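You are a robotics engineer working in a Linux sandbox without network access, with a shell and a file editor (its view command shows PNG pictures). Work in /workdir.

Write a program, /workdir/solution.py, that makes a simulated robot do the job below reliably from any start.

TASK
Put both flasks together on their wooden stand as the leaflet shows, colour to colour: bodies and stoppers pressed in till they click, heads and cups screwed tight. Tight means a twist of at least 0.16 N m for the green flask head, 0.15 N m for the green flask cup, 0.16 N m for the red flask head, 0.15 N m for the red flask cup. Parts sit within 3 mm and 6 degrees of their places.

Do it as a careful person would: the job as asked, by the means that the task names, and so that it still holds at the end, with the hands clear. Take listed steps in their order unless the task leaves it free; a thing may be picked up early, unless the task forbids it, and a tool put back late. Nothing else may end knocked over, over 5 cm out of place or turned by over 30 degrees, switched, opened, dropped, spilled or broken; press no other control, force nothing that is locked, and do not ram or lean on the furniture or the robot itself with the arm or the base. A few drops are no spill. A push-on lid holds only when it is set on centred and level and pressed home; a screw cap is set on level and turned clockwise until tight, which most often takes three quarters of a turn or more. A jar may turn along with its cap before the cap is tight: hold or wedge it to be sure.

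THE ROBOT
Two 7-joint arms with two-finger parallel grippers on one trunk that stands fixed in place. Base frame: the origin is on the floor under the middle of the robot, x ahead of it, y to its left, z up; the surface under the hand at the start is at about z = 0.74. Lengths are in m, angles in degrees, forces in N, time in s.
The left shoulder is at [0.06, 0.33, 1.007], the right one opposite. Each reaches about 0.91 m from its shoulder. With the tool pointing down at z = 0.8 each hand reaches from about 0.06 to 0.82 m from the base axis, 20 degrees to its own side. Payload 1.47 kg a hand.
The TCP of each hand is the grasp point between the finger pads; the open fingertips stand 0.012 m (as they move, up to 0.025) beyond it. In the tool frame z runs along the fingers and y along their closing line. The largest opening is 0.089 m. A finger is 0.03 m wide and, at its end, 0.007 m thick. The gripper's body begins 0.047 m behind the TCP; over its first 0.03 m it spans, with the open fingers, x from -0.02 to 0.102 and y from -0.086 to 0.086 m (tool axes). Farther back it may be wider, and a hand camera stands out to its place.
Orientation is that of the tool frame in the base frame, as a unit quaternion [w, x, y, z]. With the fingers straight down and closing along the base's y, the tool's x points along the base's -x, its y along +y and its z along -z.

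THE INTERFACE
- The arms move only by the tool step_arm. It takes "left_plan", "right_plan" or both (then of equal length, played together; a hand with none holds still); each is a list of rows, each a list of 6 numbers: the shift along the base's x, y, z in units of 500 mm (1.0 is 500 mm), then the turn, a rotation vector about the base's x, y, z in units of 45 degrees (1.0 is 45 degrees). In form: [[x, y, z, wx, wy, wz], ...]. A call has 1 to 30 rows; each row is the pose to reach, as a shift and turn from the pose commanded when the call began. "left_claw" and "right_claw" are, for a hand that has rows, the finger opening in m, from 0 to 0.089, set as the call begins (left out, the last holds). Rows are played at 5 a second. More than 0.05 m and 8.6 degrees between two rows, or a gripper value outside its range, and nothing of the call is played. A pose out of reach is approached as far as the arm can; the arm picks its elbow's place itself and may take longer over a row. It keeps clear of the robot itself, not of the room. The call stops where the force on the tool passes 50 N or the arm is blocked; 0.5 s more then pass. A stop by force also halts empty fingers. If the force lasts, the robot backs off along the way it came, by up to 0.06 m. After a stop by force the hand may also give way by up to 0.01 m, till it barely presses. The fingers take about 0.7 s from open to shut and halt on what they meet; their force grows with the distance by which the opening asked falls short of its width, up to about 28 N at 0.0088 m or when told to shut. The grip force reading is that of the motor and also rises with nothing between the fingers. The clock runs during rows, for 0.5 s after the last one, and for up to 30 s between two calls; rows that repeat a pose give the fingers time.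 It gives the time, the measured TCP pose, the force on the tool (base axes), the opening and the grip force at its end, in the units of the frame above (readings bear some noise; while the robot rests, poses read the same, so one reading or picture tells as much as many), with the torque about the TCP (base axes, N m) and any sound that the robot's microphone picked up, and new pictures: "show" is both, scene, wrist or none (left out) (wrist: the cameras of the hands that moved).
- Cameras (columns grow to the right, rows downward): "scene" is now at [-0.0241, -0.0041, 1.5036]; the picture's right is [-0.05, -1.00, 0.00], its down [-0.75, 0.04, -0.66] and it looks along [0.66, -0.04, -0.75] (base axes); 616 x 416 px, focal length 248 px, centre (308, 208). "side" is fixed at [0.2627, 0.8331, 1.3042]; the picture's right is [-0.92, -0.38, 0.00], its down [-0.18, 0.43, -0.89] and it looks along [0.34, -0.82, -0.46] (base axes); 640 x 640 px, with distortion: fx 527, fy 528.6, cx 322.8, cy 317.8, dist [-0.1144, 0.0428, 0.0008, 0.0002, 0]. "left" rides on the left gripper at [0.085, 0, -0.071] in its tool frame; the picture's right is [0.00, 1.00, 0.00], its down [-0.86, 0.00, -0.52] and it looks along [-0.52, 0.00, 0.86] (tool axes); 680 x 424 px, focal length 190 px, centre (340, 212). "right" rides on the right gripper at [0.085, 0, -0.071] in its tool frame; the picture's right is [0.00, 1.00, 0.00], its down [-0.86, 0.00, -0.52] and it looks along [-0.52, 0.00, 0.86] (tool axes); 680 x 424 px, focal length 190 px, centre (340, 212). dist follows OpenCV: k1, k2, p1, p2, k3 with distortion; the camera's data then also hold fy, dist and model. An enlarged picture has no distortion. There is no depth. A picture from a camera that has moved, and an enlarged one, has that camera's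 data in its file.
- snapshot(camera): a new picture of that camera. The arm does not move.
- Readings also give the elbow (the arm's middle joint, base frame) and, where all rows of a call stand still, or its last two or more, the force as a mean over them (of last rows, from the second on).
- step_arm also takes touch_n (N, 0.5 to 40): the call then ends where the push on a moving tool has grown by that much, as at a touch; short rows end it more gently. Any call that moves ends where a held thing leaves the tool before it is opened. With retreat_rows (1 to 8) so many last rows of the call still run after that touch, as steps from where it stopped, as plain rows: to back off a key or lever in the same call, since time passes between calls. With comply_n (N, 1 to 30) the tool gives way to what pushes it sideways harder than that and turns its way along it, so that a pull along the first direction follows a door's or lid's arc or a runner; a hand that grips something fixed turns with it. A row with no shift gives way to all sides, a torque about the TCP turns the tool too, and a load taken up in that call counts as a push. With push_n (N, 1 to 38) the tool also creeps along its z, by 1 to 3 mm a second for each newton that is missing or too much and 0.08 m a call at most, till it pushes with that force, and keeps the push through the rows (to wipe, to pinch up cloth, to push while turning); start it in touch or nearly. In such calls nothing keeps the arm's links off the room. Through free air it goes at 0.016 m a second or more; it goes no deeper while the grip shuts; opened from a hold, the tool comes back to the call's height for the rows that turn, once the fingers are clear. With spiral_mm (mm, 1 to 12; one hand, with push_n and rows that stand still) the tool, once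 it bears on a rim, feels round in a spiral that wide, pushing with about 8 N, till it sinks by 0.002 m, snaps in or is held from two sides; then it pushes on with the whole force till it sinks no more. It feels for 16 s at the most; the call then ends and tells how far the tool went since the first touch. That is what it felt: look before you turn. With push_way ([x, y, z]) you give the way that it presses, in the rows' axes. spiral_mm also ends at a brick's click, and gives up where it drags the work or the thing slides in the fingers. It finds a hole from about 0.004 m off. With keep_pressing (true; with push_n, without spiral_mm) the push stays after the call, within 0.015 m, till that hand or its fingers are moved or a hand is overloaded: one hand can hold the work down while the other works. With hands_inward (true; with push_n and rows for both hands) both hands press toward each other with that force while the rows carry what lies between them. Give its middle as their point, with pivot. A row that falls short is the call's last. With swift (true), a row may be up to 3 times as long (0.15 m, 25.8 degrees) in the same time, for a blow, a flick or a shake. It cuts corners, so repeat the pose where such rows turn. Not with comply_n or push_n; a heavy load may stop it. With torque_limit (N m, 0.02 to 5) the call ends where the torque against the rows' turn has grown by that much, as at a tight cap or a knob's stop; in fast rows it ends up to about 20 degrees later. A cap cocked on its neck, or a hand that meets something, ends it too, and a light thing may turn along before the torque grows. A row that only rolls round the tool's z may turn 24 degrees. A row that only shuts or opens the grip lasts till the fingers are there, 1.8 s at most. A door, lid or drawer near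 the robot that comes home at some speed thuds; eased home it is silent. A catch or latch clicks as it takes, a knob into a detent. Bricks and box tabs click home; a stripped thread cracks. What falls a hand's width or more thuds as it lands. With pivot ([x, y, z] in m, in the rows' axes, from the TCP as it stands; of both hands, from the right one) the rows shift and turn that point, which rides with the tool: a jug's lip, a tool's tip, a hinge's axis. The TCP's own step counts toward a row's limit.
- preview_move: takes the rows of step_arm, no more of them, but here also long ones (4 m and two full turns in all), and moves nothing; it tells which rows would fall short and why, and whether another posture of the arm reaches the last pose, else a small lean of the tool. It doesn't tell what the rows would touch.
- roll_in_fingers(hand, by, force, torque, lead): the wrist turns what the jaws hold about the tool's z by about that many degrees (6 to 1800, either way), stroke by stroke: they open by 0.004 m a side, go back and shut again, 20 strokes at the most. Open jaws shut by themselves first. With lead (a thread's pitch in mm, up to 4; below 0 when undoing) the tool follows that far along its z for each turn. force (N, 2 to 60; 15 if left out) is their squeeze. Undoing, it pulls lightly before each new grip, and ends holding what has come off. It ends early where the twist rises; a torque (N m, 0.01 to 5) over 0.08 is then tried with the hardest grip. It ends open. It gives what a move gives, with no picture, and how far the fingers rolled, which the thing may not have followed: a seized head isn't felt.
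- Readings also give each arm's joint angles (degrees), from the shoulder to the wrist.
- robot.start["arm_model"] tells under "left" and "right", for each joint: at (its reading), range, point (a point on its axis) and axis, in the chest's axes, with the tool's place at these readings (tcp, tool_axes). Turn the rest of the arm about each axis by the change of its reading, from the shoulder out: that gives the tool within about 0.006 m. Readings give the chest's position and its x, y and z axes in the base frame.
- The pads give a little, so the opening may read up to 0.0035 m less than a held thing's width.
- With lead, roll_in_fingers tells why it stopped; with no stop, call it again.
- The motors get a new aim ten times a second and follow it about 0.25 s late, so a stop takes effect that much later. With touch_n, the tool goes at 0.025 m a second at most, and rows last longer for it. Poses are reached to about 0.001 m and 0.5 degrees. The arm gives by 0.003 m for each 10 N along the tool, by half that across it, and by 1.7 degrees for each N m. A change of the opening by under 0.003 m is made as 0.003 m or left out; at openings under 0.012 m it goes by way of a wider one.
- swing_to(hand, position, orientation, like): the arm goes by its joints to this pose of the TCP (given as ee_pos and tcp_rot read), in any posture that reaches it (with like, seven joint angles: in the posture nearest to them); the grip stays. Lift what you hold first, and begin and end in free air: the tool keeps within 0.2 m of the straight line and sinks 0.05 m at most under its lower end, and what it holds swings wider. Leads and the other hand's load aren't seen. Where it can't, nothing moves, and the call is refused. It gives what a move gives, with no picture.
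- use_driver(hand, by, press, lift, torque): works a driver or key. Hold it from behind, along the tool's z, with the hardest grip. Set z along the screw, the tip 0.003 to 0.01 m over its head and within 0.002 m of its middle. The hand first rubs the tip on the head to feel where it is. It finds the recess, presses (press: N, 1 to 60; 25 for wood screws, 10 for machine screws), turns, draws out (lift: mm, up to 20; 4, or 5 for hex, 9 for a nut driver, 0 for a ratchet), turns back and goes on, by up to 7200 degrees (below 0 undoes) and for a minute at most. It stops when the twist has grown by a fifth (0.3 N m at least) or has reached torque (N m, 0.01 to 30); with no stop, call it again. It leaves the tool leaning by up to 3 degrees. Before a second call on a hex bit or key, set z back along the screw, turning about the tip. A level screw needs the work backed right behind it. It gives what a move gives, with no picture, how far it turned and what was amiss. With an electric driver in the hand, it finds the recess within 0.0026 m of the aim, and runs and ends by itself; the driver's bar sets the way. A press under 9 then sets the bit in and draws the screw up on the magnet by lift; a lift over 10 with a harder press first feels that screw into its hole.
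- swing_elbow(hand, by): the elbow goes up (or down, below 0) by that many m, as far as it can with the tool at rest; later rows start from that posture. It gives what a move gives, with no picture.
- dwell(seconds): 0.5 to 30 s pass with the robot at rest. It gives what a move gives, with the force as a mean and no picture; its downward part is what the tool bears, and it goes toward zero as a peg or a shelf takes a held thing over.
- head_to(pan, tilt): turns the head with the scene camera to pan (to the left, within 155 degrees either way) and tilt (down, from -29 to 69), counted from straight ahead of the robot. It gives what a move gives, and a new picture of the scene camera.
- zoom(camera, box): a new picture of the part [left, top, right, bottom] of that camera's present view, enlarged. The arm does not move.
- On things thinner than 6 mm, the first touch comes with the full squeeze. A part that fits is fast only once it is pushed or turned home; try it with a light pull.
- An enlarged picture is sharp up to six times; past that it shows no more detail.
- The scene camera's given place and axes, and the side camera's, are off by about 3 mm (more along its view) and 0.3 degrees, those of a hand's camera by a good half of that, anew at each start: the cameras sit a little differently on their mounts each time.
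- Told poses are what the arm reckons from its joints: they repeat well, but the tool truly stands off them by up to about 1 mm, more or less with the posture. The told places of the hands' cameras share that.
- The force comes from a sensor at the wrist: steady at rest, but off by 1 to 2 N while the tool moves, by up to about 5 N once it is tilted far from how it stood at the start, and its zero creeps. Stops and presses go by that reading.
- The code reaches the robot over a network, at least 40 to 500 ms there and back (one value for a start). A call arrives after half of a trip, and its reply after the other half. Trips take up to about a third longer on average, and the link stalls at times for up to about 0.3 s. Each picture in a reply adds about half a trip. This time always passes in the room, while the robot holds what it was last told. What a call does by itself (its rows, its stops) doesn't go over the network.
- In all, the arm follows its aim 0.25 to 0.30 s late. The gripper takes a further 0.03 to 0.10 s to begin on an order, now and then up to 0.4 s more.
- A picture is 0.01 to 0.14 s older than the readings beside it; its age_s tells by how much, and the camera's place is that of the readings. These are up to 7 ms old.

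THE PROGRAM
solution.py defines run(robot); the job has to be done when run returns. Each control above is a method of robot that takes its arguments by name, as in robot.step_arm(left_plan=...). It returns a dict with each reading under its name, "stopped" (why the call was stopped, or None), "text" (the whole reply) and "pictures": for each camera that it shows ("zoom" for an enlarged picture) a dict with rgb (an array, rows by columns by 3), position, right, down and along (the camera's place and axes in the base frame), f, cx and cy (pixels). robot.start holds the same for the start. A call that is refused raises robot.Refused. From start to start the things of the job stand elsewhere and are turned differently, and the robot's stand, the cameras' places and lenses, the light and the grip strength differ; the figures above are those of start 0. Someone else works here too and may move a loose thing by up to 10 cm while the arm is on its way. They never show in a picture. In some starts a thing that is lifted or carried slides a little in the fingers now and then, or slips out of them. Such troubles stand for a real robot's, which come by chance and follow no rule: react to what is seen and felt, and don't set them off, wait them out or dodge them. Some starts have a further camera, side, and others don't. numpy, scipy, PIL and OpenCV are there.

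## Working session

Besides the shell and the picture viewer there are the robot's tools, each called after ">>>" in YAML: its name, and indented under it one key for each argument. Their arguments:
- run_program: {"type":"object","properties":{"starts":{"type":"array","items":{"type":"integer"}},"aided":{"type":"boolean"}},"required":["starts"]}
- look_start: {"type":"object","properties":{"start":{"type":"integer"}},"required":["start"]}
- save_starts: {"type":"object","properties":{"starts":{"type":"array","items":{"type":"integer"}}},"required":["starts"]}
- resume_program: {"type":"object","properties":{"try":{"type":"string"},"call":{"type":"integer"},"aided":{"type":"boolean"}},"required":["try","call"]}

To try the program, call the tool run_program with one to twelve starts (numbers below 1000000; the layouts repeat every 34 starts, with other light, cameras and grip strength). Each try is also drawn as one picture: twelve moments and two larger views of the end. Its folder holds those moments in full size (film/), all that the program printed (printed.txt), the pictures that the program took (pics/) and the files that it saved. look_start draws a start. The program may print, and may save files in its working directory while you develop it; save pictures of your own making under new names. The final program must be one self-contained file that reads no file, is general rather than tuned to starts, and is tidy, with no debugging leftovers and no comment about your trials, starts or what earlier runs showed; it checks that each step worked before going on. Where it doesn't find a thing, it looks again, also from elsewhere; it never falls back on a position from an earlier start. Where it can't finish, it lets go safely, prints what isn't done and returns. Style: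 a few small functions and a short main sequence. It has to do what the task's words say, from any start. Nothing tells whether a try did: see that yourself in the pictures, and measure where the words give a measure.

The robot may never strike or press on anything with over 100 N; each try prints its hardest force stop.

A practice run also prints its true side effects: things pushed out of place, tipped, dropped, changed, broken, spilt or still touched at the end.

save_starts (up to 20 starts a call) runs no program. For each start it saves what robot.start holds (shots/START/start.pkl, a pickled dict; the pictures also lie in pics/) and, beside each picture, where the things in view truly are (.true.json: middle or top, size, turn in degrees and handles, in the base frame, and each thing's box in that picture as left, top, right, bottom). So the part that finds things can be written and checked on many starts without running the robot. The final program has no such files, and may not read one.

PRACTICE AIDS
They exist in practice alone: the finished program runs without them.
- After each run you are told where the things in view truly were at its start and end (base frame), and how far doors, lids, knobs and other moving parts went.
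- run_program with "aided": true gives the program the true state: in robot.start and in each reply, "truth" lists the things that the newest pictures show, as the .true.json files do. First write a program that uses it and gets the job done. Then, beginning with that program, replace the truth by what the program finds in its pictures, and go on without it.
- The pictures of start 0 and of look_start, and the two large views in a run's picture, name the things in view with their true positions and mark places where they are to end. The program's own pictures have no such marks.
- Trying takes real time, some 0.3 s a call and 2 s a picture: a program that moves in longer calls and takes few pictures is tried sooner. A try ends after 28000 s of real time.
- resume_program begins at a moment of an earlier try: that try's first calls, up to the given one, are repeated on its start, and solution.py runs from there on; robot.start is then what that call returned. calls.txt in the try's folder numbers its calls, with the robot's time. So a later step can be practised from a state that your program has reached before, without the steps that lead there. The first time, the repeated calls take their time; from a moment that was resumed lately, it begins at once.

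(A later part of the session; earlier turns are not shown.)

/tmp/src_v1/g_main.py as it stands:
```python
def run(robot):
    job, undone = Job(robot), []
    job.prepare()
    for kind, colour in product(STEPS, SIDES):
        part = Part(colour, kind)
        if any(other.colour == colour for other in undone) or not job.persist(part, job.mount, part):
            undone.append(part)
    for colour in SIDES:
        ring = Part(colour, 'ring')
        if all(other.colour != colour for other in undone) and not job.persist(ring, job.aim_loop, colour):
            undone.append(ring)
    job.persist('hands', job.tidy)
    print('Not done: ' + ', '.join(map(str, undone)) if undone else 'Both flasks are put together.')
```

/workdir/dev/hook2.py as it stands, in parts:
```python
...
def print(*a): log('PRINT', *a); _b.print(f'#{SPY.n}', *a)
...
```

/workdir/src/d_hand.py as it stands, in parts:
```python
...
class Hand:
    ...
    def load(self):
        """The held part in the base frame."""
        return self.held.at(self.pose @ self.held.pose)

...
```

```bash
cd /workdir; cat src/c_world.py src/d_hand.py
```

```text
# ---------------------------------------------------------------- what is known of the table

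class World:
    """The parts as last seen, which of them are mounted, and the furniture, which is laid out from the stand."""

    def __init__(self):
        self.parts, self.mounted, self.other_hand, self.bad_grips = {}, set(), [], []
        self.origin, self.floors, self.walls = None, [Box((-2000, -2000, 0), (2000, 2000, TABLE / MM))], []

    def furnish(self):
        green, red = (self.parts[colour, 'seat'].foot for colour in SIDES)
        self.origin = shift((green + red) / 2 * (1, 1, 0) + TABLE * Z) @ turn(Z, heading(green - red) - 90)
        square = shift(self.origin[:3, 3])
        board = Box((-140, -400, -50), (140, 400, (BOARD - TABLE) / MM), square)
        stand = Box((-52, -115, -50), (52, 115, (STAND - TABLE) / MM), self.origin)
        leaflet = Box((0, 90, -50), (150, 560, 340), square @ shift(0.157 * X) @ turn(Y, 30))
        paper_roll = Box((258, -640, 0), (500, 10, 150), square)
        side_wall = Box((-1000, -900, 0), (1000, -635, 1500), square)
        self.floors[1:], self.walls = [board, stand], [leaflet, paper_roll, side_wall]

    def others(self, *parts):
        return [other for other in self.parts.values() if all(other.key != part.key for part in parts)]

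    def note(self, part):
        self.parts[part.key] = part

    def forget(self, part):
        self.parts.pop(part.key, None)
        self.mounted.discard(part.key)

    def flask(self, colour):
        """The seat of a colour and what is mounted on it."""
        return [part for part in self.others() if part.colour == colour and part.key in self.mounted | {(colour, 'seat')}]

    def shift_flask(self, seen):
        """Moves a whole flask to where one of its parts was seen."""
        offset = shift((seen.foot - self.parts[seen.key].foot) * (1, 1, 0))
        for part in self.flask(seen.colour):
            self.note(part.at(offset @ part.pose))

    def seated(self, part, home=True):
        """The part in its place on the flask: pressed or screwed home, or just set on."""
        kind, sink, proud = FITS[part.kind]
        base = self.parts[part.colour, kind]
        foot = base.foot + Z * (base.shape.height - (sink - proud * (not home)) * MM)
        return part.at(shift(foot) @ turn(Z, heading(self.origin[:3, 1] * SIDES[part.colour])))

    def clearance(self, points, *ignored):
        """How far the points keep from the walls and the parts."""
        points = points.reshape(-1, 3)
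        gaps = [box.distance(points).min() for box in self.walls + self.other_hand]
        gaps[0] = max(gaps[0], (gaps[0] + 0.021) / 4)  # the leaflet may stand up to 2 cm farther back
        for part in self.others(*ignored):
            close = points[norm(points - part.middle) < size(part) + 0.06]
            gaps.append(part.distance(close).min(initial=1))
        return min(gaps)

    def is_free(self, points):
        return self.headroom(points) > 0.02 and self.clearance(points) > 0.02

    def hover(self, part):
        """How far the part is from resting on the table, the board or the stand."""
        return part.foot[2] - STAND if part.kind == 'seat' else self.headroom(part.skin())

    def headroom(self, points):
        return min(box.distance(points).min() for box in self.floors)

    def rested(self, part, eye):
        """The part moved along the line of sight until it rests."""
        ray = part.middle - eye
        for _ in range(2):
            part = part.at(shift(ray * self.hover(part) / -ray[2]) @ part.pose)
        return part

    def may_hold(self, place):
        """Whether a part could lie there."""
        if self.origin is None:
            return 0.4 < place[0] < 0.8 and abs(place[1]) < 0.35
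        x, y, _ = place - self.origin[:3, 3]
        return -0.42 < x < 0.3 and abs(y) < 0.63 and self.walls[0].distance(place) > 0

    def sight(self, view, place, wanted):
        """Fits each wanted part, in each way it may rest, to what is seen at a place. Gives (rating, part) pairs."""
        others, guesses = self.others(*wanted), []
        for part in wanted:
            part = self.rested(part.at(shift(place - Z * part.shape.height / 2)), view.eye)
            patch = Patch(part, view, others, size(part))
            for tilt, sway, unusual in attitudes(part):
                tried = [patch.match(self.rested(guess, view.eye)) for guess in headings(part, tilt)]
                guesses += [(score - unusual, guess, sway, unusual) for score, guess in best(tried, 3)]
        for score, guess, sway, unusual in best(guesses, 14):
            if score > 0.35:
                guess = self.rested(guess, view.eye)
                score = measure(guess, view, others, (5, 4, *sway), size(guess) / 9) - unusual
                score -= min(abs(self.hover(guess)) * 15, 0.15) + 0.2 * (not view.shows(guess.skin(), []).all())
                yield score, self.rested(guess, view.eye)

    def identify(self, views, wanted):
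        """Notes those of the wanted parts that the views show, each at a place of its own; returns the rest."""
        for part in wanted:
            self.forget(part)
        while wanted:
            sightings = []
            for view, colour in product(views, SIDES):
                kin = [part for part in wanted if part.colour == colour]
                for place in filter(self.may_hold, view.blobs(colour, self.others()) if kin else ()):
                    sightings += self.sight(view, place, kin)
            for part in share_out([pair for pair in sightings if self.has_room(pair[1])], wanted):
                self.note(part)
            missing = [part for part in wanted if part.key not in self.parts]
            if len(missing) == len(wanted):
                break
            wanted = missing
        return wanted

    def has_room(self, part):
        return not any(clash(part, other) for other in self.others())


def clash(a, b):
    return min(a.distance(b.middle), b.distance(a.middle)) < 2 * MM


def share_out(sightings, wanted):
    """The best rated choice among the sightings with no part, and no place, used twice."""
    names, places, table = [str(part) for part in wanted], [], {}
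    for score, part in best(sightings):
        if score > SURE:
            column = next((i for i, other in enumerate(places) if clash(part, other)), len(places))
            places += [part] * (column == len(places))
            table.setdefault((names.index(str(part)), column), (score, part))
    gains = np.zeros((len(names), len(places)))
    for cell, (score, _) in table.items():
        gains[cell] = score - SURE / 2
    return [table[cell][1] for cell in zip(*linear_sum_assignment(-gains)) if cell in table]


def best(scored, count=None):
    return sorted(scored, key=lambda pair: -pair[0])[:count]


# ---------------------------------------------------------------- the hands

DOWN = turn(X, 180)
CAMERA = shift((0.085, 0, -0.071)) @ turn(Y, -31.1) @ turn(Z, 90)
REACH, MAX_TILT = 0.705, 66
LEVEL = (19, 61, 41, 100, -154, 84, 138)  # joint angles for a hand that points ahead


def reach_of_tips(opening):
    """How far beyond the TCP the fingertips stand; they swing on links."""
    return np.sqrt(0.055 ** 2 - (opening / 2 - 0.009) ** 2) - 0.030


def finger_boxes(opening, closing_to):
    """The fingers in the tool frame, as wide as at `opening` and as long as at `closing_to`."""
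    half, tip, root = opening / 2 / MM, reach_of_tips(closing_to) / MM, reach_of_tips(opening) / MM
    sections = [(15, 7, root - 10, tip), (15, 14, root - 40, tip - 10), (14, 22, root - 52, root - 40),
                (14, 36, root - 66, root - 52), (14, 44, root - 90, root - 66)]
    return [((-x, side * half, z0), (x, side * (half + thick), z1)) for x, thick, z0, z1 in sections for side in (-1, 1)]


HOUSING = [((-22, -54, -105), (32, 54, -47)), ((-58, -18, -125), (-30, 18, -82)), ((73, -13, -102), (112, 13, -67)),
           ((35, -8, -130), (80, 8, -95)), ((-42, -45, -300), (42, 45, -105))]
HOUSING_SKIN = np.concatenate([Box(*corners).skin() for corners in HOUSING])


def gripper_skin(opening, closing_to):
    return np.concatenate([HOUSING_SKIN] + [Box(*corners).skin() for corners in finger_boxes(opening, closing_to)])


def pointing(place, direction=-Z, yaw=0.0):
    """The tool pose along a direction, as reached from pointing down with the camera towards `yaw`."""
    return shift(place) @ swing(-Z, direction) @ turn(Z, yaw) @ DOWN


def yaw_of(pose):
    return heading((swing(pose[..., :3, 2], -Z) @ pose)[..., :3, 0])


class Hand:
    """One arm with its gripper and camera. `held` is the part in its fingers, posed in the tool frame."""

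    def __init__(self, robot, name):
        self.robot, self.name, self.side = robot, name, 1 if name == 'left' else -1
        self.shoulder = np.array([0.06, 0.33 * self.side, 1.007])
        self.mount, self.held, self.clicked = CAMERA, None, False
        self.read(robot.start)

    def read(self, reply):
        place, (w, *xyz), self.force, self.torque, self.width, self.joints = (
            np.array(reply[f'{self.name}_{key}'])
            for key in ('ee_pos', 'tcp_rot', 'ft_force', 'ft_torque', 'gripper_width', 'joint angles'))
        self.pose = shift(place) @ turn(Rotation.from_quat([*xyz, w]).as_rotvec(degrees=True))
        self.clicked |= any(line.startswith('heard') and ('snap' in line or 'click' in line)
                            for line in reply.get('text', '').splitlines())
        return reply

    @property
    def place(self):
        return self.pose[:3, 3]

    @property
    def camera(self):
        return self.pose @ self.mount

    @property
    def load(self):
        """The held part in the base frame."""
        return self.held.at(self.pose @ self.held.pose)

    def skin(self, opening=0):
        """Points all over the gripper, opened at least so far, and what it holds, in the tool frame."""
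        gripper = gripper_skin(max(opening, self.width), self.width)
        return np.concatenate([gripper, self.held.skin()]) if self.held else gripper

    def wrist(self, pose):
        """Where the wrist is, from the shoulder, for a pose of the tool."""
        return pose[..., :3, 3] - 0.25 * pose[..., :3, 2] - self.shoulder

    def twist(self, pose):
        """About how far the last joint is from its middle in a pose."""
        return wrap(yaw_of(pose) - heading(self.wrist(pose)))

    def effort(self, pose):
        """How awkward a pose is for the arm; infinite where it can't be expected to get there."""
        tilt, twist = angle(pose[..., :3, 2], -Z), np.abs(self.twist(pose))
        reach = np.maximum(norm(self.wrist(pose)), norm(self.wrist(raised(pose, 0.035))))
        possible = (tilt < MAX_TILT) & (twist < 140) & (reach > 0.33) & (reach < REACH)
        return np.where(possible, tilt ** 2 / 45 + (twist / 30) ** 2 + ((reach - 0.5) / 0.05) ** 2, np.inf)

    def within_reach(self, pose):
        """The pose, drawn level towards the shoulder if it is too far out."""
        *across, up = self.wrist(pose)
        excess = max(norm(across) - np.sqrt(REACH ** 2 - up ** 2), 0)
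        return shift(-excess * unit(np.array([*across, 0]))) @ pose

    def gets_to(self, pose):
        """Asks the robot whether the arm can come down to a pose from above."""
        above = raised(pose, 0.06)
        way = self.line(self.pose, above)
        rows = self.rows(way[3::4] + [above, pose])
        return 'every row is in reach' in self.robot.preview_move(**{self.name + '_plan': rows})['text']

    def line(self, start, end, stride=0.045):
        """Poses from start to end, in steps that fit a row, turning the way that the last joint allows."""
        yaws = [heading(self.wrist(pose)) + self.twist(pose) for pose in (start, end)]
        lean = swing(start[:3, 2], end[:3, 2])
        turning = 1.2 * np.hypot(yaws[1] - yaws[0], norm(rotation_vector(lean)))
        count = int(max(norm(end[:3, 3] - start[:3, 3]) / stride, turning / 8.2)) + 1
        parts = np.arange(1, count + 1) / count
        directions = turn(rotation_vector(lean), parts)[:, :3, :3] @ start[:3, 2]
        places = start[:3, 3] + parts[:, None] * (end[:3, 3] - start[:3, 3])
        return list(pointing(places, directions, yaws[0] + parts * (yaws[1] - yaws[0])))

    def path(self, corners, stride=0.045):
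        """Lines from corner to corner, with a halt at each."""
        return [pose for start, end in zip(corners, corners[1:]) for pose in self.line(start, end, stride) + [end]]

    def rows(self, poses):
        poses = np.array(poses)
        turns = rotation_vector(poses @ inv(self.pose))
        return np.hstack([(poses[:, :3, 3] - self.place) / 0.5, turns / 45]).tolist()

    def play(self, rows, opening=None, **options):
        if opening is not None:
            options[self.name + '_claw'] = float(np.clip(opening, 0, 0.089))
        return self.read(self.robot.step_arm(**{self.name + '_plan': rows}, **options))

    def follow(self, poses, opening=None, **options):
        """Goes through the poses; says whether it was stopped on the way."""
        for first in range(0, len(poses), 20):
            stopped = self.play(self.rows(poses[first:first + 20]), opening, **options)['stopped']
            if self.held and self.width < 0.012:
                self.held = None
                raise Trouble('it slipped out of the fingers')
            if stopped:
                return True
        return False

    def go(self, pose, opening=None, **options):
        return self.follow(self.path([self.pose, pose]), opening, **options)

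    def nudge(self, step):
        """Shifts the pose that the arm aims for, which under load is not where it is; says whether it was stopped."""
        return self.play([[*(step * share / 0.5), 0, 0, 0] for share in (0.5, 1)])['stopped']

    def grip(self, opening):
        self.play([[0] * 6], opening)

    def roll(self, degrees):
        """Screws what is between the fingers in or out; says whether it got tight."""
        reply = self.read(self.robot.roll_in_fingers(hand=self.name, by=degrees, force=15, torque=TIGHT,
                                                     lead=3 * np.sign(degrees).item()))
        return 'torque asked for' in (reply['stopped'] or '')

    def swing_to(self, pose, like):
        x, y, z, w = Rotation.from_matrix(pose[:3, :3]).as_quat().tolist()
        self.read(self.robot.swing_to(hand=self.name, position=pose[:3, 3].tolist(), orientation=[w, x, y, z],
                                      like=np.array(like, float).tolist()))

    def swing_upright(self, pose):
        """Swings to a pose that points down, with the elbow upright."""
        self.swing_to(pose, (heading(self.wrist(pose)), -20, 0, 120, 0, 60, -self.twist(pose)))

    def view(self, point=None, radius=0.0):
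        """A picture from the wrist: the whole of it, or enlarged about a ball."""
        if point is None:
            picture = self.robot.snapshot(camera=self.name)['pictures'][self.name]
        else:
            x, y, z = carry(inv(self.camera), point[None])[0]
            half = np.clip(190 * radius * norm([x, y, z]) / z ** 2, 36, 200) * np.array([1.6, 1])
            centre = np.clip((340 + 190 * x / z, 212 + 190 * y / z), half, (680, 424) - half)
            box = np.concatenate([centre - half, centre + half]).round().astype(int).tolist()
            picture = self.robot.zoom(camera=self.name, box=box)['pictures']['zoom']
        solid = finger_boxes(self.width, self.width) + HOUSING[:1]
        return View(picture, self.camera, [Box(*corners, self.pose) for corners in solid])
```

```bash
cd /workdir; cat src/e_plan.py src/g_main.py
```

```text
# ---------------------------------------------------------------- planning

# `pitch` is the angle between the tool and the part's axis, `held` the part in the tool frame.
Grip = namedtuple('Grip', 'cost hand pose pitch width opening held')

# Where on the pads a part may be pinched: aside from their middle and back from their tips (mm), and at what cost.
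PINCHES = [(0, 12, 0), (0, 6, 8), (0, 3, 35)]
PINCHES += [(side * aside, *rest) for aside, *rest in ((7, 6, 25), (12, 4, 60), (10.5, 2, 90)) for side in (-1, 1)]

# The room that a grip leaves to other things and the height from which a part is let go, from the best to the worst.
LENIENCE = ((6 * MM, 0), (2 * MM, 3 * MM), (2 * MM, 9 * MM), (2 * MM, 15 * MM))


def grips(world, hand, part):
    """All grips with the pads flat against one of the part's bands that the arm may reach."""
    if part.kind == 'ring':
        spins = np.add.outer((0, 180), np.arange(-30, 31, 10)).ravel()
    else:
        spins = heading(part.pose[2, :3]) * (part.tilt > 5) + np.arange(0, 360, 15)
    for pitch, (aside, depth, cost) in product(range(-165, 181, 15), PINCHES):
        radius, low, high = part.shape.bands[-1 if abs(pitch) > 20 else 0]
        tips, depth = reach_of_tips(2 * radius), min(depth * MM, (high - low) / 2 if pitch == 0 else 1)
        poses = (part.pose @ shift(Z * (low + high) / 2) @ turn(Z, spins) @ turn(Y, pitch) @ DOWN
                 @ shift((aside * MM, 0, depth - tips)))
        costs = cost + hand.effort(poses) + np.abs(wrap(yaw_of(poses) - yaw_of(hand.pose))) / 10
        for bad in world.bad_grips:
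            costs += 150 * (norm(poses[:, :3, 3] - bad[:3, 3]) < 0.03) * (norm(rotation_vector(inv(bad) @ poses)) < 25)
        slopes = np.abs(angle(poses[:, :3, 1], Z) - 90)
        corners = np.array(list(product((-0.015, 0.015), (-radius - 0.01, radius + 0.01), [tips])))
        for pose, cost, slope in zip(poses, costs, slopes):
            if np.isfinite(cost) and slope < 35 and world.headroom(carry(pose, corners)) > 0:
                for gap, extra in ((9 * MM, 0), (4 * MM, 20)):
                    yield Grip(cost + slope + extra, hand, pose, abs(pitch), 2 * radius, 2 * (radius + gap),
                               part.at(inv(pose) @ part.pose))


def can_take(world, grip, margin):
    """Whether the open fingers get down to a grip without touching anything."""
    part, skin = grip.held.at(grip.pose @ grip.held.pose), carry(grip.pose, gripper_skin(grip.opening, grip.width))
    if world.headroom(skin) < margin / 4 or world.walls[2].distance(skin).min() < 0.024:
        return False
    skins = skin + np.array([0, 0.015, 0.035, 0.07])[:, None, None] * Z
    return part.distance(skins).min() > margin / 4 and world.clearance(skins, part) > margin


def carrying(held, goal, yaw):
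    """The tool pose that brings a held part, upright, to a goal. Only a ring's loop settles the yaw."""
    if held.kind == 'ring':
        return goal.pose @ inv(held.pose)
    upright = swing((DOWN @ held.pose)[:3, 2], Z) @ DOWN
    return shift(goal.foot) @ turn(Z, yaw) @ shift(-(upright @ held.pose)[:3, 3]) @ upright


def yaws_at(world, hand, held, goal, opening):
    """The yaws of the tool at which a hand can work at a part's place on the flask, the handiest first."""
    outward, skin = heading(goal.foot - hand.shoulder), gripper_skin(opening, opening - 0.02)
    for margin, yaw in product((12 * MM, 3 * MM), outward + np.array([0, 30, -30, 60, -60, 90, -90, 120, -120])):
        pose = carrying(held, goal, yaw)
        if np.isfinite(hand.effort(pose)) and world.clearance(carry(pose, skin), held, *world.flask(held.colour)) > margin:
            yield yaw


def rest_for(part, pitch):
    """The most upright rest to which a part can be turned in a grip."""
    return min((rest for rest in part.shape.rests if abs(pitch - rest) < MAX_TILT), default=0)


def put_downs(world, hand, held, width):
    """Tool poses that set a held part on a free spot, as upright as can be, and how far it then has to drop."""
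    axis = (DOWN @ held.pose)[:3, 2]
    rest = turn(Z, heading(axis)) @ turn(Y, rest_for(held, angle(axis, Z)))
    lean = swing(axis, rest[:3, 2]) @ DOWN
    part, gripper = held.at(lean @ held.pose), gripper_skin(width + 0.018, width)
    lean = shift(-np.append(part.middle[:2], part.skin()[:, 2].min())) @ lean
    drop = max(1.5 * MM - carry(lean, gripper)[:, 2].min(), 0)
    spots = [np.array([world.origin[0, 3] - back, y, TABLE + drop])
             for back, y in product((0.20, 0.25, 0.30), np.arange(-0.2, 0.21, 0.05))]

    def poses():
        free = np.array([spot for spot in spots if world.clearance(spot, held) > 0.06]).reshape(-1, 1, 3)
        options = (shift(free) @ turn(Z, np.arange(0, 360, 20)) @ lean).reshape(-1, 4, 4)
        costs = hand.effort(options) + (options[:, 1, 3] / 0.03) ** 2
        for pose in options[np.argsort(costs)[:np.isfinite(costs).sum()]]:
            skin = carry(pose, gripper)
            if world.headroom(skin) > MM and world.clearance(skin, held) > 0.015:
                yield pose

    return poses(), drop


def plan(world, hands, part):
    """The best grip on a part, and whether it will do for mounting; if not, the part is to be set down anew."""
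    options, goal = [grip for hand in hands for grip in grips(world, hand, part)], world.seated(part)

    def mounts(grip):
        goals = (goal.at(raised(goal.pose, height)) for height in (0, 0.015))
        return all(list(yaws_at(world, grip.hand, grip.held, goal, grip.opening)) for goal in goals)

    def helps(grip, most):
        poses, drop = put_downs(world, grip.hand, grip.held, grip.width)
        return drop <= most and next(poses, None) is not None

    def with_put_down(grip):
        rest = rest_for(part, grip.pitch)
        return grip.cost + (grip.pitch - rest) ** 2 / 45 + 2 * rest

    direct = sorted((grip for grip in options if grip.pitch == 0), key=lambda grip: grip.cost)
    for margin, grip in product((6 * MM, 2 * MM), direct):
        if mounts(grip) and can_take(world, grip, margin) and grip.hand.gets_to(grip.pose):
            return grip, True
    options.sort(key=with_put_down)
    righting = [grip for grip in options if rest_for(part, grip.pitch) < part.tilt - 20]
    for (margin, drop), grip in chain(product(LENIENCE, righting), product(LENIENCE, options)):
        if can_take(world, grip, margin) and helps(grip, drop) and grip.hand.gets_to(grip.pose):
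            return grip, False
    raise Trouble('there is no room to grip it')


def route(world, hand, goal, opening):
    """Poses to the goal: up, across at the lowest height that is clear (if need be, away from the wall), and down."""
    skin = hand.skin(opening)
    for aside, height in product((0, 0.08), np.arange(min(hand.place[2], goal[2, 3]), 1.2, 0.02)):
        up, over = (hand.within_reach(raised(pose, height - pose[2, 3])) if height > pose[2, 3] else pose
                    for pose in (hand.pose, goal))
        across = [up] + [hand.within_reach(shift(aside * Y) @ pose) for pose in (up, over) if aside] + [over]
        if world.is_free(carry(np.array([up] + hand.path(across, 0.025)), skin)):
            return hand.path([hand.pose] * (up is not hand.pose) + across + [goal] * (over is not goal))
    raise Trouble(f'there is no clear way for the {hand.name} hand')


def holding_pose(world, hand, body):
    """A level grip on a flask's body from the robot's side, with room for the hand to come in from behind."""
    skin = gripper_skin(0.089, 0.089)
    for margin, yaw, dip in product((10 * MM, 3 * MM), hand.side * np.array([-10, 0, -20, 10, -30, 20, -40]), (0, 10)):
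        direction = (turn(Z, yaw) @ turn(Y, dip))[:3, 0]
        pose = pointing(np.append(body.foot[:2], 0.835) - 6 * MM * direction, direction, yaw)
        swept = carry(pose @ shift(np.linspace(-0.08, 0, 5)[:, None] * Z), skin)
        if world.clearance(swept, *world.flask(body.colour)) > margin:
            return pose
    raise Trouble('there is no room to hold the flask')


def run(robot):
    job, undone = Job(robot), []
    if not job.persist('table', job.prepare):
        return print('Not done: both flasks')
    for kind, colour in product(STEPS, SIDES):
        part = Part(colour, kind)
        if any(other.colour == colour for other in undone) or not job.persist(part, job.mount, part):
            undone.append(part)
    for colour in SIDES:
        ring = Part(colour, 'ring')
        if all(other.colour != colour for other in undone) and not job.persist(ring, job.aim_loop, colour):
            undone.append(ring)
    job.persist('hands', job.tidy)
    print('Not done: ' + ', '.join(map(str, undone)) if undone else 'Both flasks are put together.')
```

```bash
cd /workdir; cat src/f_job.py
```

```text
# ---------------------------------------------------------------- the job

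def lookout(x, y):
    """The pose from which the wrist camera looks down on a place of the table."""
    return pointing((x - 0.05, y, 1.07), turn(Y, -30)[:3, :3] @ -Z)


def pinched(part, height, opening):
    """The part in the frame of a tool on its axis, whose fingertips are at a height above its foot."""
    return part.at(DOWN @ shift(-Z * (height + reach_of_tips(opening))))


class Job:
    def __init__(self, robot):
        self.robot, self.world = robot, World()
        self.hands = [Hand(robot, 'left'), Hand(robot, 'right')]

    # ---- moving

    def move(self, hand, goal, opening=None):
        poses = route(self.world, hand, goal, opening or 0)
        if hand.follow(poses, opening) or norm(hand.place - goal[:3, 3]) > 5 * MM:
            raise Trouble(f'the {hand.name} hand did not get through')

    def fly(self, hand, goal):
        """Lifts an empty hand above everything and swings it to a high pose, which also brings its elbow upright."""
        rise = 1.0 - carry(hand.pose, hand.skin())[:, 2].min()
        if rise > 0.01:
            self.move(hand, hand.within_reach(raised(hand.pose, rise)))
        hand.swing_upright(goal)

    def withdraw(self, *hands):
        for hand in hands:
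            home = pointing((0.33, max(0.42 * hand.side, self.world.origin[1, 3] - 0.46), 1.03))
            if norm(hand.place - home[:3, 3]) > 0.01:
                self.fly(hand, home)

    def nearest(self, part):
        return sorted(self.hands, key=lambda hand: norm(self.world.seated(part).foot - hand.shoulder))

    # ---- looking

    def locate(self, hand, part, play, slack=8 * MM):
        """Measures a part that is about where it is thought to be. Returns it, or None if it isn't seen there."""
        view, others = hand.view(part.middle, size(part) + slack), self.world.others(part)
        if hand.held and hand.held.key != part.key:
            others.append(hand.load)
        matched = Patch(part, view, others, slack).match(part)[1]
        guesses = (part.at(part.pose), MM), (part.at(part.pose), 3 * MM), (matched, 3 * MM)
        rating, seen = best([(measure(guess, view, others, play, reach), guess) for guess, reach in guesses])[0]
        return seen if rating > LIKELY else None

    def find_stand(self):
        seats = [Part(colour, 'seat') for colour in SIDES]
        for hand in self.hands:
            hand.swing_upright(lookout(0.55, 0.15 * hand.side))
        for x in (0.55, 0.45, 0.62):
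            for hand in self.hands:
                hand.go(lookout(x, 0.15 * hand.side), 0.089)
            views = [hand.view(np.array([0.62, 0.08 * hand.side, STAND]), 0.17) for hand in self.hands]
            if not self.world.identify(views, seats):
                green, red = (self.world.parts[colour, 'seat'] for colour in SIDES)
                if abs(norm(green.foot - red.foot) - 0.12) < 0.012:
                    return self.world.furnish()
        raise Trouble('the stand is not to be seen')

    def calibrate(self, hand):
        """Finds how the camera really sits on the hand, by looking at one seat from several sides."""
        seat = self.world.parts['green' if hand.side > 0 else 'red', 'seat']
        outward = unit((seat.foot - hand.shoulder) * (1, 1, 0))
        direction, cameras, seen = unit(0.27 * outward - Z), [], []
        for yaw, back, aside in ((-110, 0.18, 0), (0, 0.18, 0), (110, 0.18, 0), (0, 0.19, 0.08), (0, 0.28, 0)):
            pose = pointing(seat.foot - back * direction, direction, heading(outward) + yaw)
            self.move(hand, pose @ shift(-aside * X))
            found = self.locate(hand, seat, (5, 5, 0.3, 0.3))
            if found:
                cameras.append(hand.camera)
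                seen.append(carry(inv(hand.camera), found.foot[None]))
        if len(seen) < 3:
            raise Trouble(f'the {hand.name} camera does not see the stand')
        cameras, seen = np.array(cameras), np.array(seen)

        def misfit(guess):
            mount, place = shift(guess[:3] * MM) @ turn(guess[3:6]), seat.foot + guess[6:] * MM
            errors = (carry(inv(cameras @ mount), place[None]) - seen) / MM
            errors -= 0.8 * unit(seen) * np.sum(errors * unit(seen), -1, keepdims=True)
            return np.concatenate([errors.ravel() / 0.25, guess[:3] / 2, guess[3:6] / 0.2, [(place[2] - STAND) / MM]])

        guess = least_squares(misfit, np.zeros(9), loss='soft_l1').x
        hand.mount = hand.mount @ shift(guess[:3] * MM) @ turn(guess[3:6])
        self.world.note(seat.at(shift(guess[6:] * MM) @ seat.pose))

    def close_ups(self, hand, y):
        """Enlarged pictures of the coloured things near y that aren't known yet."""
        wide, views = hand.view(), []
        places = [place for colour in SIDES for place in wide.blobs(colour, self.world.others(), -0.6)
                  if self.world.may_hold(place) and abs(place[1] - y) < 0.21]
        while places:
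            centre = places.pop()
            views.append(hand.view(centre, 0.085))
            places = [place for place in places if norm(place - centre) > 0.035]
        return views

    def search(self, wanted):
        """Looks over the whole table, and again from other places while parts are missing."""
        x, y = self.world.origin[:2, 3]
        for forward, asides in ((-0.07, (0.12, 0.44)), (0.02, (0.04, 0.33)), (-0.19, (0.15, 0.42))):
            views = []
            for hand in self.hands:
                hand.grip(0.089)
                for aside in asides:
                    self.fly(hand, lookout(x + forward, y + aside * hand.side))
                    views += self.close_ups(hand, y + aside * hand.side)
                self.withdraw(hand)
            wanted = self.world.identify(views, wanted)
            if not wanted:
                break

    def prepare(self):
        self.find_stand()
        for hand, other in zip(self.hands, self.hands[::-1]):
            self.withdraw(other)
            self.calibrate(hand)
        self.withdraw(*self.hands)
        self.search([Part(colour, kind) for kind, colour in product(STEPS, SIDES)])

    def inspect(self, hand, part):
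        """Looks closely at a loose part; if it isn't there any more, it is forgotten."""
        if self.world.hover(part) > 0.01:
            seen = self.locate(hand, part, (3, 5, 5, 5))
        else:
            view = hand.view(part.middle, size(part) + 0.02)
            seen = next((seen for rating, seen in best(self.world.sight(view, part.middle, [part])) if rating > LIKELY), None)
        self.world.forget(part)
        if seen is None:
            raise Trouble('it is no longer where it was')
        self.world.note(seen)
        return seen

    def regard(self, hand):
        """Measures how the held part sits in the fingers."""
        seen = self.locate(hand, hand.load, (2, 2, 3, 3))
        if seen:
            hand.held = seen.at(inv(hand.pose) @ seen.pose)

    def look_down(self, hand, part, opening, nth=0):
        """Looks at a mounted part from above. Returns it as seen, or None, and the yaw of the tool."""
        under = self.world.parts[part.colour, 'body'] if part.kind == 'ring' else part
        low, top = (pinched(under, height, opening) for height in (under.shape.bands[0][1], under.shape.height))
        yaws = list(yaws_at(self.world, hand, low, under, opening))
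        if not yaws:
            raise Trouble('there is no room over the flask')
        yaw = yaws[nth % len(yaws)]
        self.move(hand, hand.within_reach(raised(carrying(top, under, yaw), 0.03)), opening)
        return self.locate(hand, part, (3, 3, 2, 2)), yaw

    def centre_on(self, hand, part, height, opening):
        """The tool pose on a mounted part's axis, as now seen, with the fingertips at a height above its foot."""
        for nth in range(3):
            seen, yaw = self.look_down(hand, self.world.parts[part.key], max(opening, 0.06), 3 * nth)
            if seen:
                return carrying(pinched(part, height, opening), seen, yaw)
        raise Trouble('it is not to be seen on the flask')

    def embrace(self, hand, part):
        """Brings the open fingers down round a mounted part, centred on it."""
        radius, low, _ = part.shape.bands[0]
        pose = self.centre_on(hand, part, low + 2 * MM, 2 * radius)
        hand.go(raised(pose, 0.03), 2 * radius + 0.016)
        if hand.go(pose, touch_n=5):
            raise Trouble('the fingers met something on the way to it')

    # ---- fetching

    def pick(self, part):
        """Grips a loose part. Returns the hand, and whether the grip will do for mounting it."""
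        grip, ready = plan(self.world, self.hands, part)
        hand = grip.hand
        self.move(hand, raised(grip.pose, 0.07), grip.opening)
        for _ in range(3):
            part, before = self.inspect(hand, part), hand.place
            grip, ready = plan(self.world, [hand], part)
            self.move(hand, raised(grip.pose, 0.07), grip.opening)
            if norm(hand.place - before) < 0.02:
                break
        self.world.bad_grips.append(grip.pose)
        if hand.go(grip.pose, touch_n=5):
            raise Trouble('the fingers met something on the way to it')
        hand.grip(0)
        if abs(hand.width + MM - grip.width) > 3 * MM:
            hand.grip(grip.opening)
            raise Trouble('the fingers did not get hold of it')
        hand.held = part.at(inv(hand.pose) @ part.pose)
        self.world.bad_grips.clear()
        self.world.forget(part)
        return hand, ready

    def release(self, hand, part):
        hand.held = None
        self.world.note(part)
        hand.grip(hand.width + 0.018)

    def put_down(self, hand):
        """Sets the held part on a free spot of the table, as upright as the grip allows."""
        for measured in (False, True):
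            if measured:
                self.regard(hand)
            poses, drop = put_downs(self.world, hand, hand.held, hand.width)
            pose = next(filter(hand.gets_to, poses), None)
            if pose is None:
                raise Trouble('there is no free spot for it')
            self.move(hand, raised(pose, 0.025))
        hand.go(pose if drop else raised(pose, -4 * MM), touch_n=3)
        self.release(hand, hand.load.at(raised(hand.load.pose, -drop)))

    def fetch(self, part):
        """Gets a part into a hand that can mount it, standing it up within that hand's reach first if need be."""
        if part.key not in self.world.parts:
            self.search([part])
        for _ in range(7):
            if part.key not in self.world.parts:
                raise Trouble('it is not to be found')
            hand, ready = self.pick(self.world.parts[part.key])
            if ready:
                return hand
            self.put_down(hand)
            self.withdraw(hand)
        raise Trouble('it does not stay upright')

    # ---- mounting

    def set_in(self, hand):
        """Lines the held part up with what it sits on, lowers it by touch and lets go once it is down."""
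        world, part = self.world, hand.held
        for nth in range(3):
            goal = world.seated(part, home=False)
            yaws = list(yaws_at(world, hand, hand.held, goal, hand.width + 0.018))
            if not yaws:
                break
            yaw = yaws[nth % len(yaws)]
            depth = max(other.foot[2] + other.shape.height for other in world.flask(part.colour)) - goal.foot[2]
            self.move(hand, raised(carrying(hand.held, goal, yaw), depth + 0.012))
            self.regard(hand)
            base = self.locate(hand, world.parts[part.colour, FITS[part.kind][0]], (3, 0.5, 0.3, 0.3))
            if base:
                world.shift_flask(base)
                goal = world.seated(part, home=False)
                pose = carrying(hand.held, goal, yaw)
                hand.go(raised(pose, depth + 5 * MM))
                hand.clicked = False
                if hand.go(raised(pose, -5 * MM), touch_n=4) and hand.place[2] - pose[2, 3] < 3 * MM:
                    world.mounted.add(part.key)
                    return self.release(hand, goal)
        raise Trouble('it does not go in')

    def press(self, hand, part):
        """Presses a part home, harder step by step, until it clicks: a body by its neck, a stopper on its top."""
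        if part.kind == 'body':
            self.embrace(hand, part)
            hand.grip(0)
        else:
            top = self.centre_on(hand, part, part.shape.height, 0)
            hand.go(raised(top, 0.01), 0)
            hand.go(raised(top, -5 * MM), touch_n=4)
        start, aim, unloaded = hand.place, hand.place, hand.force
        while not hand.clicked and (hand.force - unloaded)[2] < 45 and aim[2] > start[2] - 0.055:
            step = (start - hand.place + 0.15 * MM * (hand.force - unloaded)) * (1, 1, 0) - 3 * MM * Z
            aim = aim + step
            if hand.nudge(step):
                break
        else:
            hand.nudge(hand.place - aim)
        hand.grip(hand.width + 0.016)
        if not hand.clicked:
            raise Trouble('it does not click')

    @contextmanager
    def holding(self, hand, body):
        """Has a hand hold a flask's body from the side for the time being."""
        pose = holding_pose(self.world, hand, body)
        behind, upright = pose @ shift(-0.08 * Z), pointing((0.45, body.foot[1] + 0.15 * hand.side, 1.05))
        entry = shift(upright[:3, 3] + (0.05, 0, -0.03) - pose[:3, 3]) @ pose
        hand.grip(0.089)
        hand.swing_upright(upright)
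        hand.swing_to(entry, LEVEL)
        try:
            self.move(hand, behind)
            seen = self.locate(hand, body, (3, 0.5, 0.3, 0.3)) or body
            if hand.go(shift((seen.foot - body.foot) * (1, 1, 0)) @ pose, touch_n=5):
                raise Trouble('the holding hand met something')
            hand.grip(0)
            self.world.other_hand = [Box(*corners, hand.pose) for corners in HOUSING]
            yield
        finally:
            self.world.other_hand = []
            hand.grip(0.089)
            if hand.place[2] < behind[2, 3] + 0.02:
                hand.go(behind)
            self.move(hand, entry)
            hand.swing_upright(upright)

    def screw(self, part):
        """Turns a part tight while the other hand keeps the flask from turning along."""
        hand, holder = self.nearest(part)
        self.withdraw(*self.hands)
        with self.holding(holder, self.world.parts[part.colour, 'body']):
            try:
                self.embrace(hand, part)
                if not (hand.roll(900) or hand.roll(500)):
                    raise Trouble('it does not get tight')
                self.check(hand, part)
            finally:
                self.withdraw(hand)

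    def check(self, hand, part):
        """Makes sure by sight that a part is in its place; if not, it counts as loose again."""
        goal, last = self.world.seated(part), None
        for nth in range(3):
            seen, _ = self.look_down(hand, goal, 0.07, 3 * nth)
            if seen and np.abs(seen.foot - goal.foot).max() < 3 * MM and seen.tilt < 5:
                return self.world.note(goal)
            last = seen or last
        self.world.forget(part)
        if last:
            self.world.note(last)
        raise Trouble('it is not in its place')

    def mount(self, part):
        hand = self.nearest(part)[0]
        if part.key not in self.world.mounted:
            hand = self.fetch(part)
            self.set_in(hand)
        if part.kind in ('head', 'cup'):
            return self.screw(part)
        if part.kind in ('body', 'stopper') and not hand.clicked:
            self.press(hand, part)
        self.check(hand, part)

    def aim_loop(self, colour):
        """Turns a finished flask in its seat, by its cup, if the ring's loop doesn't point outward."""
        cup, wanted = self.world.parts[colour, 'cup'], self.world.seated(Part(colour, 'ring'))
        hand = self.nearest(cup)[0]
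        for nth in range(5):
            seen, _ = self.look_down(hand, cup, 0.07, nth)
            ring = wanted.at(shift(((seen or cup).foot - cup.foot) * (1, 1, 0)) @ wanted.pose)
            if aim_ring(ring, hand.view(ring.middle, 0.055), self.world.others(ring)):
                off = wrap(heading(wanted.pose[:3, 0]) - heading(ring.pose[:3, 0]))
                if abs(off) < 3:
                    return
                self.embrace(hand, cup)
                hand.grip(0)
                hand.go(hand.pose @ turn(Z, -np.clip(off, -90, 90)))
                hand.grip(hand.width + 0.016)
        raise Trouble('its loop does not point outward')

    def tidy(self):
        """Sets down whatever is still held and takes the hands away."""
        for hand in self.hands:
            if hand.held:
                self.put_down(hand)
        if self.world.origin is not None:
            self.withdraw(*self.hands)

    def persist(self, what, step, *arguments):
        """Tries a step a few times; says whether it was done."""
        for _ in range(5):
            try:
                self.tidy()
                step(*arguments)
                return True
            except (Trouble, self.robot.Refused) as trouble:
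                print(f'{what}: {trouble}')
        return False
```

```bash
cd /workdir; cat dev/t_mock.py; cat dev/kin.py; cat /tmp/mk.sh; cat dev/build.py
```

```text
"""t_mock.py seeds... : the job's logic on a perfect mock robot; seeds >= 34 also shove parts about"""
import sys,os; os.environ['OMP_NUM_THREADS']='1'
sys.path.insert(0,'/workdir/dev')
from tools import *
import t_plan
ns={}; exec(source()+os.environ.get('X',''),ns); globals().update(ns)
for k in ('World','Part'): setattr(t_plan,k,ns[k])
class R:
    class Refused(Exception): pass
    def __init__(s,st): s.start=st
    def preview_move(s,**k):
        rows=list(k.values())[0]; assert len(rows)<=30,len(rows)
        return dict(text='every row is in reach')
S={}
def play(h,rows,opening=None,touch_n=None):
    rows=np.array(rows,float); assert len(rows)<=30
    P=np.array([shift(h.place+r[:3]*.5)@turn(r[3:]*45)@shift(-h.place)@h.pose for r in rows]); Q=np.concatenate([h.pose[None],P])
    assert norm(np.diff(Q[:,:3,3],axis=0)).max()<=0.05 and norm(rotation_vector(Q[1:]@inv(Q[:-1]))).max()<=8.6,'rows'
    assert norm(h.wrist(P)).max()<0.722,('reach',norm(h.wrist(P)).max())
    S['t']+=len(rows)*.2+.7
    for T in P: h.joints=track(h,h.joints,T); watch(h,h.joints)
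    h.pose=P[-1]
    if opening is not None: h.width=opening if opening else S['width']
    if touch_n in(3,4): h.pose=raised(h.pose,0.001+0.001*touch_n if touch_n==4 or not S.get('drop') else 0); return dict(stopped='touch')
    return dict(stopped=None)
Hand.play=play
def nudge(h,s): h.clicked=True
Hand.nudge=nudge; Hand.roll=lambda h,d:True
from kin import Arm,Rot
def track(h,q,T,n=2):
    a=S['arms'][h.name]; q=np.radians(q)[None]
    for _ in range(n):
        x,Q,P,A=a.fk(q); e=np.r_[T[:3,3]-x[0],0.2*Rot.from_matrix(T[:3,:3]@Q[0].T).as_rotvec()]
        J=np.concatenate([np.cross(A[0],x-P[0]),0.2*A[0]],1).T; d=J.T@np.linalg.solve(J@J.T+1e-5*np.eye(6),e); q=q+d*min(1,0.4/max(np.abs(d).max(),1e-9))
    return np.degrees(q[0])
pose_dev=[0]
def low(k,v,tag=''):
    if v<S['min'].get(k,(9e9,))[0]: S['min'][k]=(round(v),S['tag']+tag)
def watch(h,q,swing=False):
    a=S['arms'][h.name]; x,Q,P,A=a.fk(np.radians(q)[None]); w=S['w']
    if h.name=='right': low('elbow',1e3*(P[0,3,1]-w.origin[1,3]+0.64),'*'*swing); low('wrist',1e3*(P[0,5,1]-w.origin[1,3]+0.64),'*'*swing)
    low('limit',np.minimum(q-np.degrees(a.lim[:,0]),np.degrees(a.lim[:,1])-q).min(),h.name[0]+'*'*swing); low('J3',-abs(q[2]),h.name[0])
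    if swing:
        T=np.eye(4); T[:3,:3],T[:3,3]=Q[0],x[0]; low('swing',1e3*w.clearance(carry(T,gripper_skin(.089,.089))))
def swing_to(h,pose,like):
    q=track(h,np.array(like,float),pose,25); S['t']+=2.5; S['n']=S.get('n',0)+1
    pose_dev[0]=pose[:3,3]
    for s in np.linspace(0,1,15): watch(h,h.joints+(q-h.joints)*s,True)
    h.pose,h.joints=pose,q
_mount=Job.mount
def mount(j,p): S['tag']=f'{p.colour[0]}-{p.kind}'; return _mount(j,p)
Job.mount=mount
Hand.swing_to=swing_to
Job.close_ups=lambda *a:[]; SEARCH=[0]
def identify(w,v,wanted): SEARCH[0]+=1; return wanted if SEARCH[0]%3 else []
World.identify=identify
Job.locate=lambda j,h,p,*a:p.at(p.pose); Job.inspect=lambda j,h,p:p; Job.aim_loop=lambda j,c:None
_plan,_pd=plan,put_downs
def plan(w,hs,p):
    g,ok=_plan(w,hs,p); S['width']=g.width-0.001
    if len(hs)==1 and (not ok or not can_take(w,g,0.006)): S['log'].append(f'{p.colour[0]}-{p.kind}{p.tilt:.0f}{"" if ok else ">%d"%rest_for(p,g.pitch)}{"" if can_take(w,g,0.006) else "!"}')
    return g,ok
def put_downs(*a):
    r=_pd(*a); S['drop']=r[1]; return r
ns.update(plan=plan,put_downs=put_downs,print=lambda *a:S['log'].append('<<'+' '.join(map(str,a))+'>>'))
def shove(w,rng,n):
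    loose=[p for p in w.others() if p.kind!='seat']
    for i in rng.permutation(len(loose))[:n]:
        p=loose[i]
        for _ in range(100):
            q=p.at(shift(turn(Z,rng.uniform(0,360))[:3,0]*rng.uniform(.05,.1))@about(p.middle,turn(Z,rng.uniform(-40,40)))@p.pose); q=q.at(raised(q.pose,0.03)); q=q.at(raised(q.pose,-w.hover(q)))
            if w.clearance(q.skin(),q)>0.015 and w.floors[2].distance(q.skin()).min()>0.015 and q.middle[0]<0.76: w.note(q); break
if __name__=='__main__':
  for s in map(int,sys.argv[1:]):
    rng=np.random.default_rng(s); w=t_plan.world_of(s%34,rng); st=pickle.load(open(f'/workdir/shots/{s%34}/start.pkl','rb')); S.update(t=0,log=[],w=w,min={},tag='prep',arms={n:Arm(st,n) for n in('left','right')}); t0=time.process_time()
    if s>=34: shove(w,rng,14)
    def prepare(j):
        j.world=w
        for h in j.hands: h.swing_upright(lookout(0.55,0.15*h.side))
        j.withdraw(*j.hands); S['tag']='calib'
        for h in j.hands: j.calibrate(h); j.withdraw(h)
        S['tag']='search'; j.search([Part('green','boot')])
        for c in SIDES:
            for k in STEPS:
                if (c,k) not in w.parts: w.note(Part(c,k,shift([0.42,w.origin[1,3]+0.3*SIDES[c],TABLE]))); S['log'].append('unknown')
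    Job.prepare=prepare
    try: run(R(pickle.load(open(f'/workdir/shots/{s%34}/start.pkl','rb'))))
    except AssertionError as e: S['log'].append(f'ASSERT {e}')
    print(s,'%.0fs'%(time.process_time()-t0),'t%.0f'%S['t'],'swings',S.pop('n'),*[f'{k} {v[0]} {v[1]};' for k,v in S['min'].items()],*[l for l in S['log'] if '<<' in l or 'ASS' in l],flush=True)
import numpy as np
from scipy.spatial.transform import Rotation as Rot
def skew(a): return np.array([[0,-a[2],a[1]],[a[2],0,-a[0]],[-a[1],a[0],0]])
class Arm:
    def __init__(s,start,h):
        m=start['arm_model'][h]; C=np.array(start['chest axes']).T; o=np.array(start['chest position'])
        s.at=np.radians(m['at']); s.lim=np.radians(m['range'])
        s.pt=np.array(m['point'])@C.T+o; s.ax=np.array(m['axis'])@C.T; s.ax/=np.linalg.norm(s.ax,axis=1)[:,None]
        s.tcp=C@m['tcp']+o; s.R=Rot.from_matrix(C@np.array(m['tool_axes']).T).as_matrix()
        s.K=np.array([skew(a) for a in s.ax])
    def fk(s,q):
        n=len(q); R=np.tile(np.eye(3),(n,1,1)); t=np.zeros((n,3)); P=np.empty((n,7,3)); A=np.empty((n,7,3)); d=q-s.at
        for j in range(7):
            P[:,j]=R@s.pt[j]+t; A[:,j]=R@s.ax[j]
            R=R@(np.eye(3)+np.sin(d[:,j,None,None])*s.K[j]+(1-np.cos(d[:,j,None,None]))*(s.K[j]@s.K[j]))
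            t=P[:,j]-R@s.pt[j]
        return R@s.tcp+t,R@s.R,P,A
    def ik(s,p,R,q,pull=0.0,it=60):
        q=q.copy()
        for i in range(it):
            x,Q,P,A=s.fk(q); e=np.c_[p-x,0.2*Rot.from_matrix(R@Q.transpose(0,2,1)).as_rotvec()]
            J=np.concatenate([np.cross(A,x[:,None]-P),0.2*A],2)
            Ji=J@np.linalg.inv(J.transpose(0,2,1)@J+2e-4*np.eye(6))
            z=-q*np.array([0,0,1,0,0,0,0])*(pull if i<it-12 else 0)
            d=(Ji@(e-(z[:,None]@J)[:,0])[...,None])[...,0]+z
            d*=np.minimum(1,0.3/np.abs(d).max(1))[:,None]; q=np.clip(q+d,s.lim[:,0]+0.05,s.lim[:,1]-0.05)
        return q,np.linalg.norm(e,axis=1)
#!/bin/bash
# mk.sh seeds... : runs the mock on two cores
cd /workdir; a=(); b=(); i=0; for s in "$@"; do if (( i++ % 2 )); then a+=($s); else b+=($s); fi; done
timeout 570 python3 dev/t_mock.py ${a[@]} > /tmp/m1.txt 2>&1 &
timeout 570 python3 dev/t_mock.py ${b[@]} > /tmp/m2.txt 2>&1; wait
sort -n /tmp/m1.txt /tmp/m2.txt | sed 's/<<Both flasks are put together.>>/OK/' | cut -c1-300
"""build.py [plain | resume <state.pkl> <first key not done, as colour-kind>] [extra files]"""
import sys,pickle; sys.path.insert(0,'/workdir/dev')
from tools import source
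a=sys.argv[1:]; s=source()
if a[:1]!=['plain']:
    s+=open('/workdir/dev/hook.py').read()+open('/workdir/dev/hook2.py').read()
    if a[:1]==['resume']:
        st=pickle.load(open(a[1],'rb')); order=[(c,k) for k in ('boot','body','ring','strainer','head','stopper','cup') for c in('green','red')]
        st['done']=order[:order.index(tuple(a[2].split('-')))] if a[2]!='end' else order; s+=f'RESUME = {pickle.dumps(st)!r}\n'; a=a[3:]
    s+=''.join(open(f).read() for f in a)
compile(s,'solution.py','exec'); open('/workdir/solution.py','w').write(s)
```

```bash
cd /workdir; python3 -c "
import pickle,glob
s=pickle.load(open(sorted(glob.glob('shots/*/start.pkl'))[0],'rb'))
import json
print(s.keys())
print(json.dumps(s['arm_model'],default=lambda o:o.tolist())[:3000])
"; ls runs | tail -20; cat dev/lg.py
```

```text
dict_keys(['stopped', 'text', 't', 'left_ee_pos', 'left_tcp_rot', 'left_ft_force', 'left_ft_torque', 'left_gripper_width', 'left_finger_force', 'left_joint angles', 'left_elbow', 'right_ee_pos', 'right_tcp_rot', 'right_ft_force', 'right_ft_torque', 'right_gripper_width', 'right_finger_force', 'right_joint angles', 'right_elbow', 'chest position', 'chest axes', 'head pan, tilt', 'pictures', 'arm_model'])
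{"left": {"at": [28.74, -3.09, 2.77, 108.65, 0.12, 74.47, -148.46], "range": [[-175.0, 175.0], [-116.0, 118.0], [-175.0, 175.0], [-3.0, 181.0], [-175.0, 175.0], [-95.0, 178.0], [-175.0, 175.0]], "point": [[0.06, 0.33, 0.0], [0.06, 0.33, 0.0], [0.0461, 0.3376, 0.2926], [0.0908, 0.3102, 0.2954], [0.3899, 0.1269, 0.2782], [0.3899, 0.1269, 0.2782], [0.4547, 0.0873, 0.1812]], "axis": [[0.0, 0.0, -1.0], [0.4809, 0.8768, 0.0], [0.0473, -0.0259, -0.9985], [0.5226, 0.8525, 0.0026], [-0.8217, 0.5029, 0.2682], [0.5222, 0.8528, 0.0006], [0.0001, -0.0007, 1.0]], "slides": [false, false, false, false, false, false, false], "tcp": [0.4547, 0.0874, 0.0314], "tool_axes": [[-1.0, -0.0011, 0.0001], [-0.0011, 1.0, 0.0007], [-0.0001, 0.0007, -1.0]]}, "right": {"at": [-70.16, -34.75, 50.4, 122.74, 26.36, 81.97, 150.72], "range": [[-175.0, 175.0], [-116.0, 118.0], [-175.0, 175.0], [-3.0, 181.0], [-175.0, 175.0], [-95.0, 178.0], [-175.0, 175.0]], "point": [[0.06, -0.33, 0.0], [0.06, -0.33, 0.0], [0.0033, -0.1729, 0.2407], [0.0507, -0.185, 0.2598], [0.3718, -0.3257, 0.2811], [0.3718, -0.3257, 0.2811], [0.4382, -0.3629, 0.1841]], "axis": [[0.0, 0.0, 1.0], [0.9407, 0.3393, 0.0], [-0.1934, 0.5362, 0.8217], [0.3847, 0.8119, -0.4392], [0.8638, -0.4844, -0.1388], [0.4892, 0.8722, 0.0005], [0.0009, 0.0001, -1.0]], "slides": [false, false, false, false, false, false, false], "tcp": [0.4383, -0.3628, 0.0343], "tool_axes": [[-1.0, 0.0002, -0.0009], [0.0002, 1.0, 0.0001], [0.0009, 0.0001, -1.0]]}}
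017_start17
017_start26
017_start9
018_start1
019_start41
019_start50
019_start58
019_start62
020_start0
020_start9
021_start0
022_start13
022_start14
022_start17
022_start19
022_start24
022_start28
022_start3
022_start9
023_start24
"""lg.py run first last [-c] : log lines between two call numbers; -c with the calls"""
import sys,re
f,a,b=sys.argv[1],int(sys.argv[2]),int(sys.argv[3]); n=0
for l in open(f'/workdir/runs/{f}/log.txt'):
    m=re.search(r'#(\d+)',l); n=int(m.group(1)) if m else n
    if a<=n<=b and ('-c' in sys.argv or not l.startswith('    #') or 'STOP' in l and 'touch' not in l or 'REFUSED' in l):
        l=re.sub(r'\s+',' ',l).replace('[ ','[').replace(' ]',']').replace('step_ ','').replace('green ','g ').replace('red ','r ')
        if '-j' not in sys.argv: l=re.sub(r' J \[[^\]]*\]','',l)
        print(l[:230])
```

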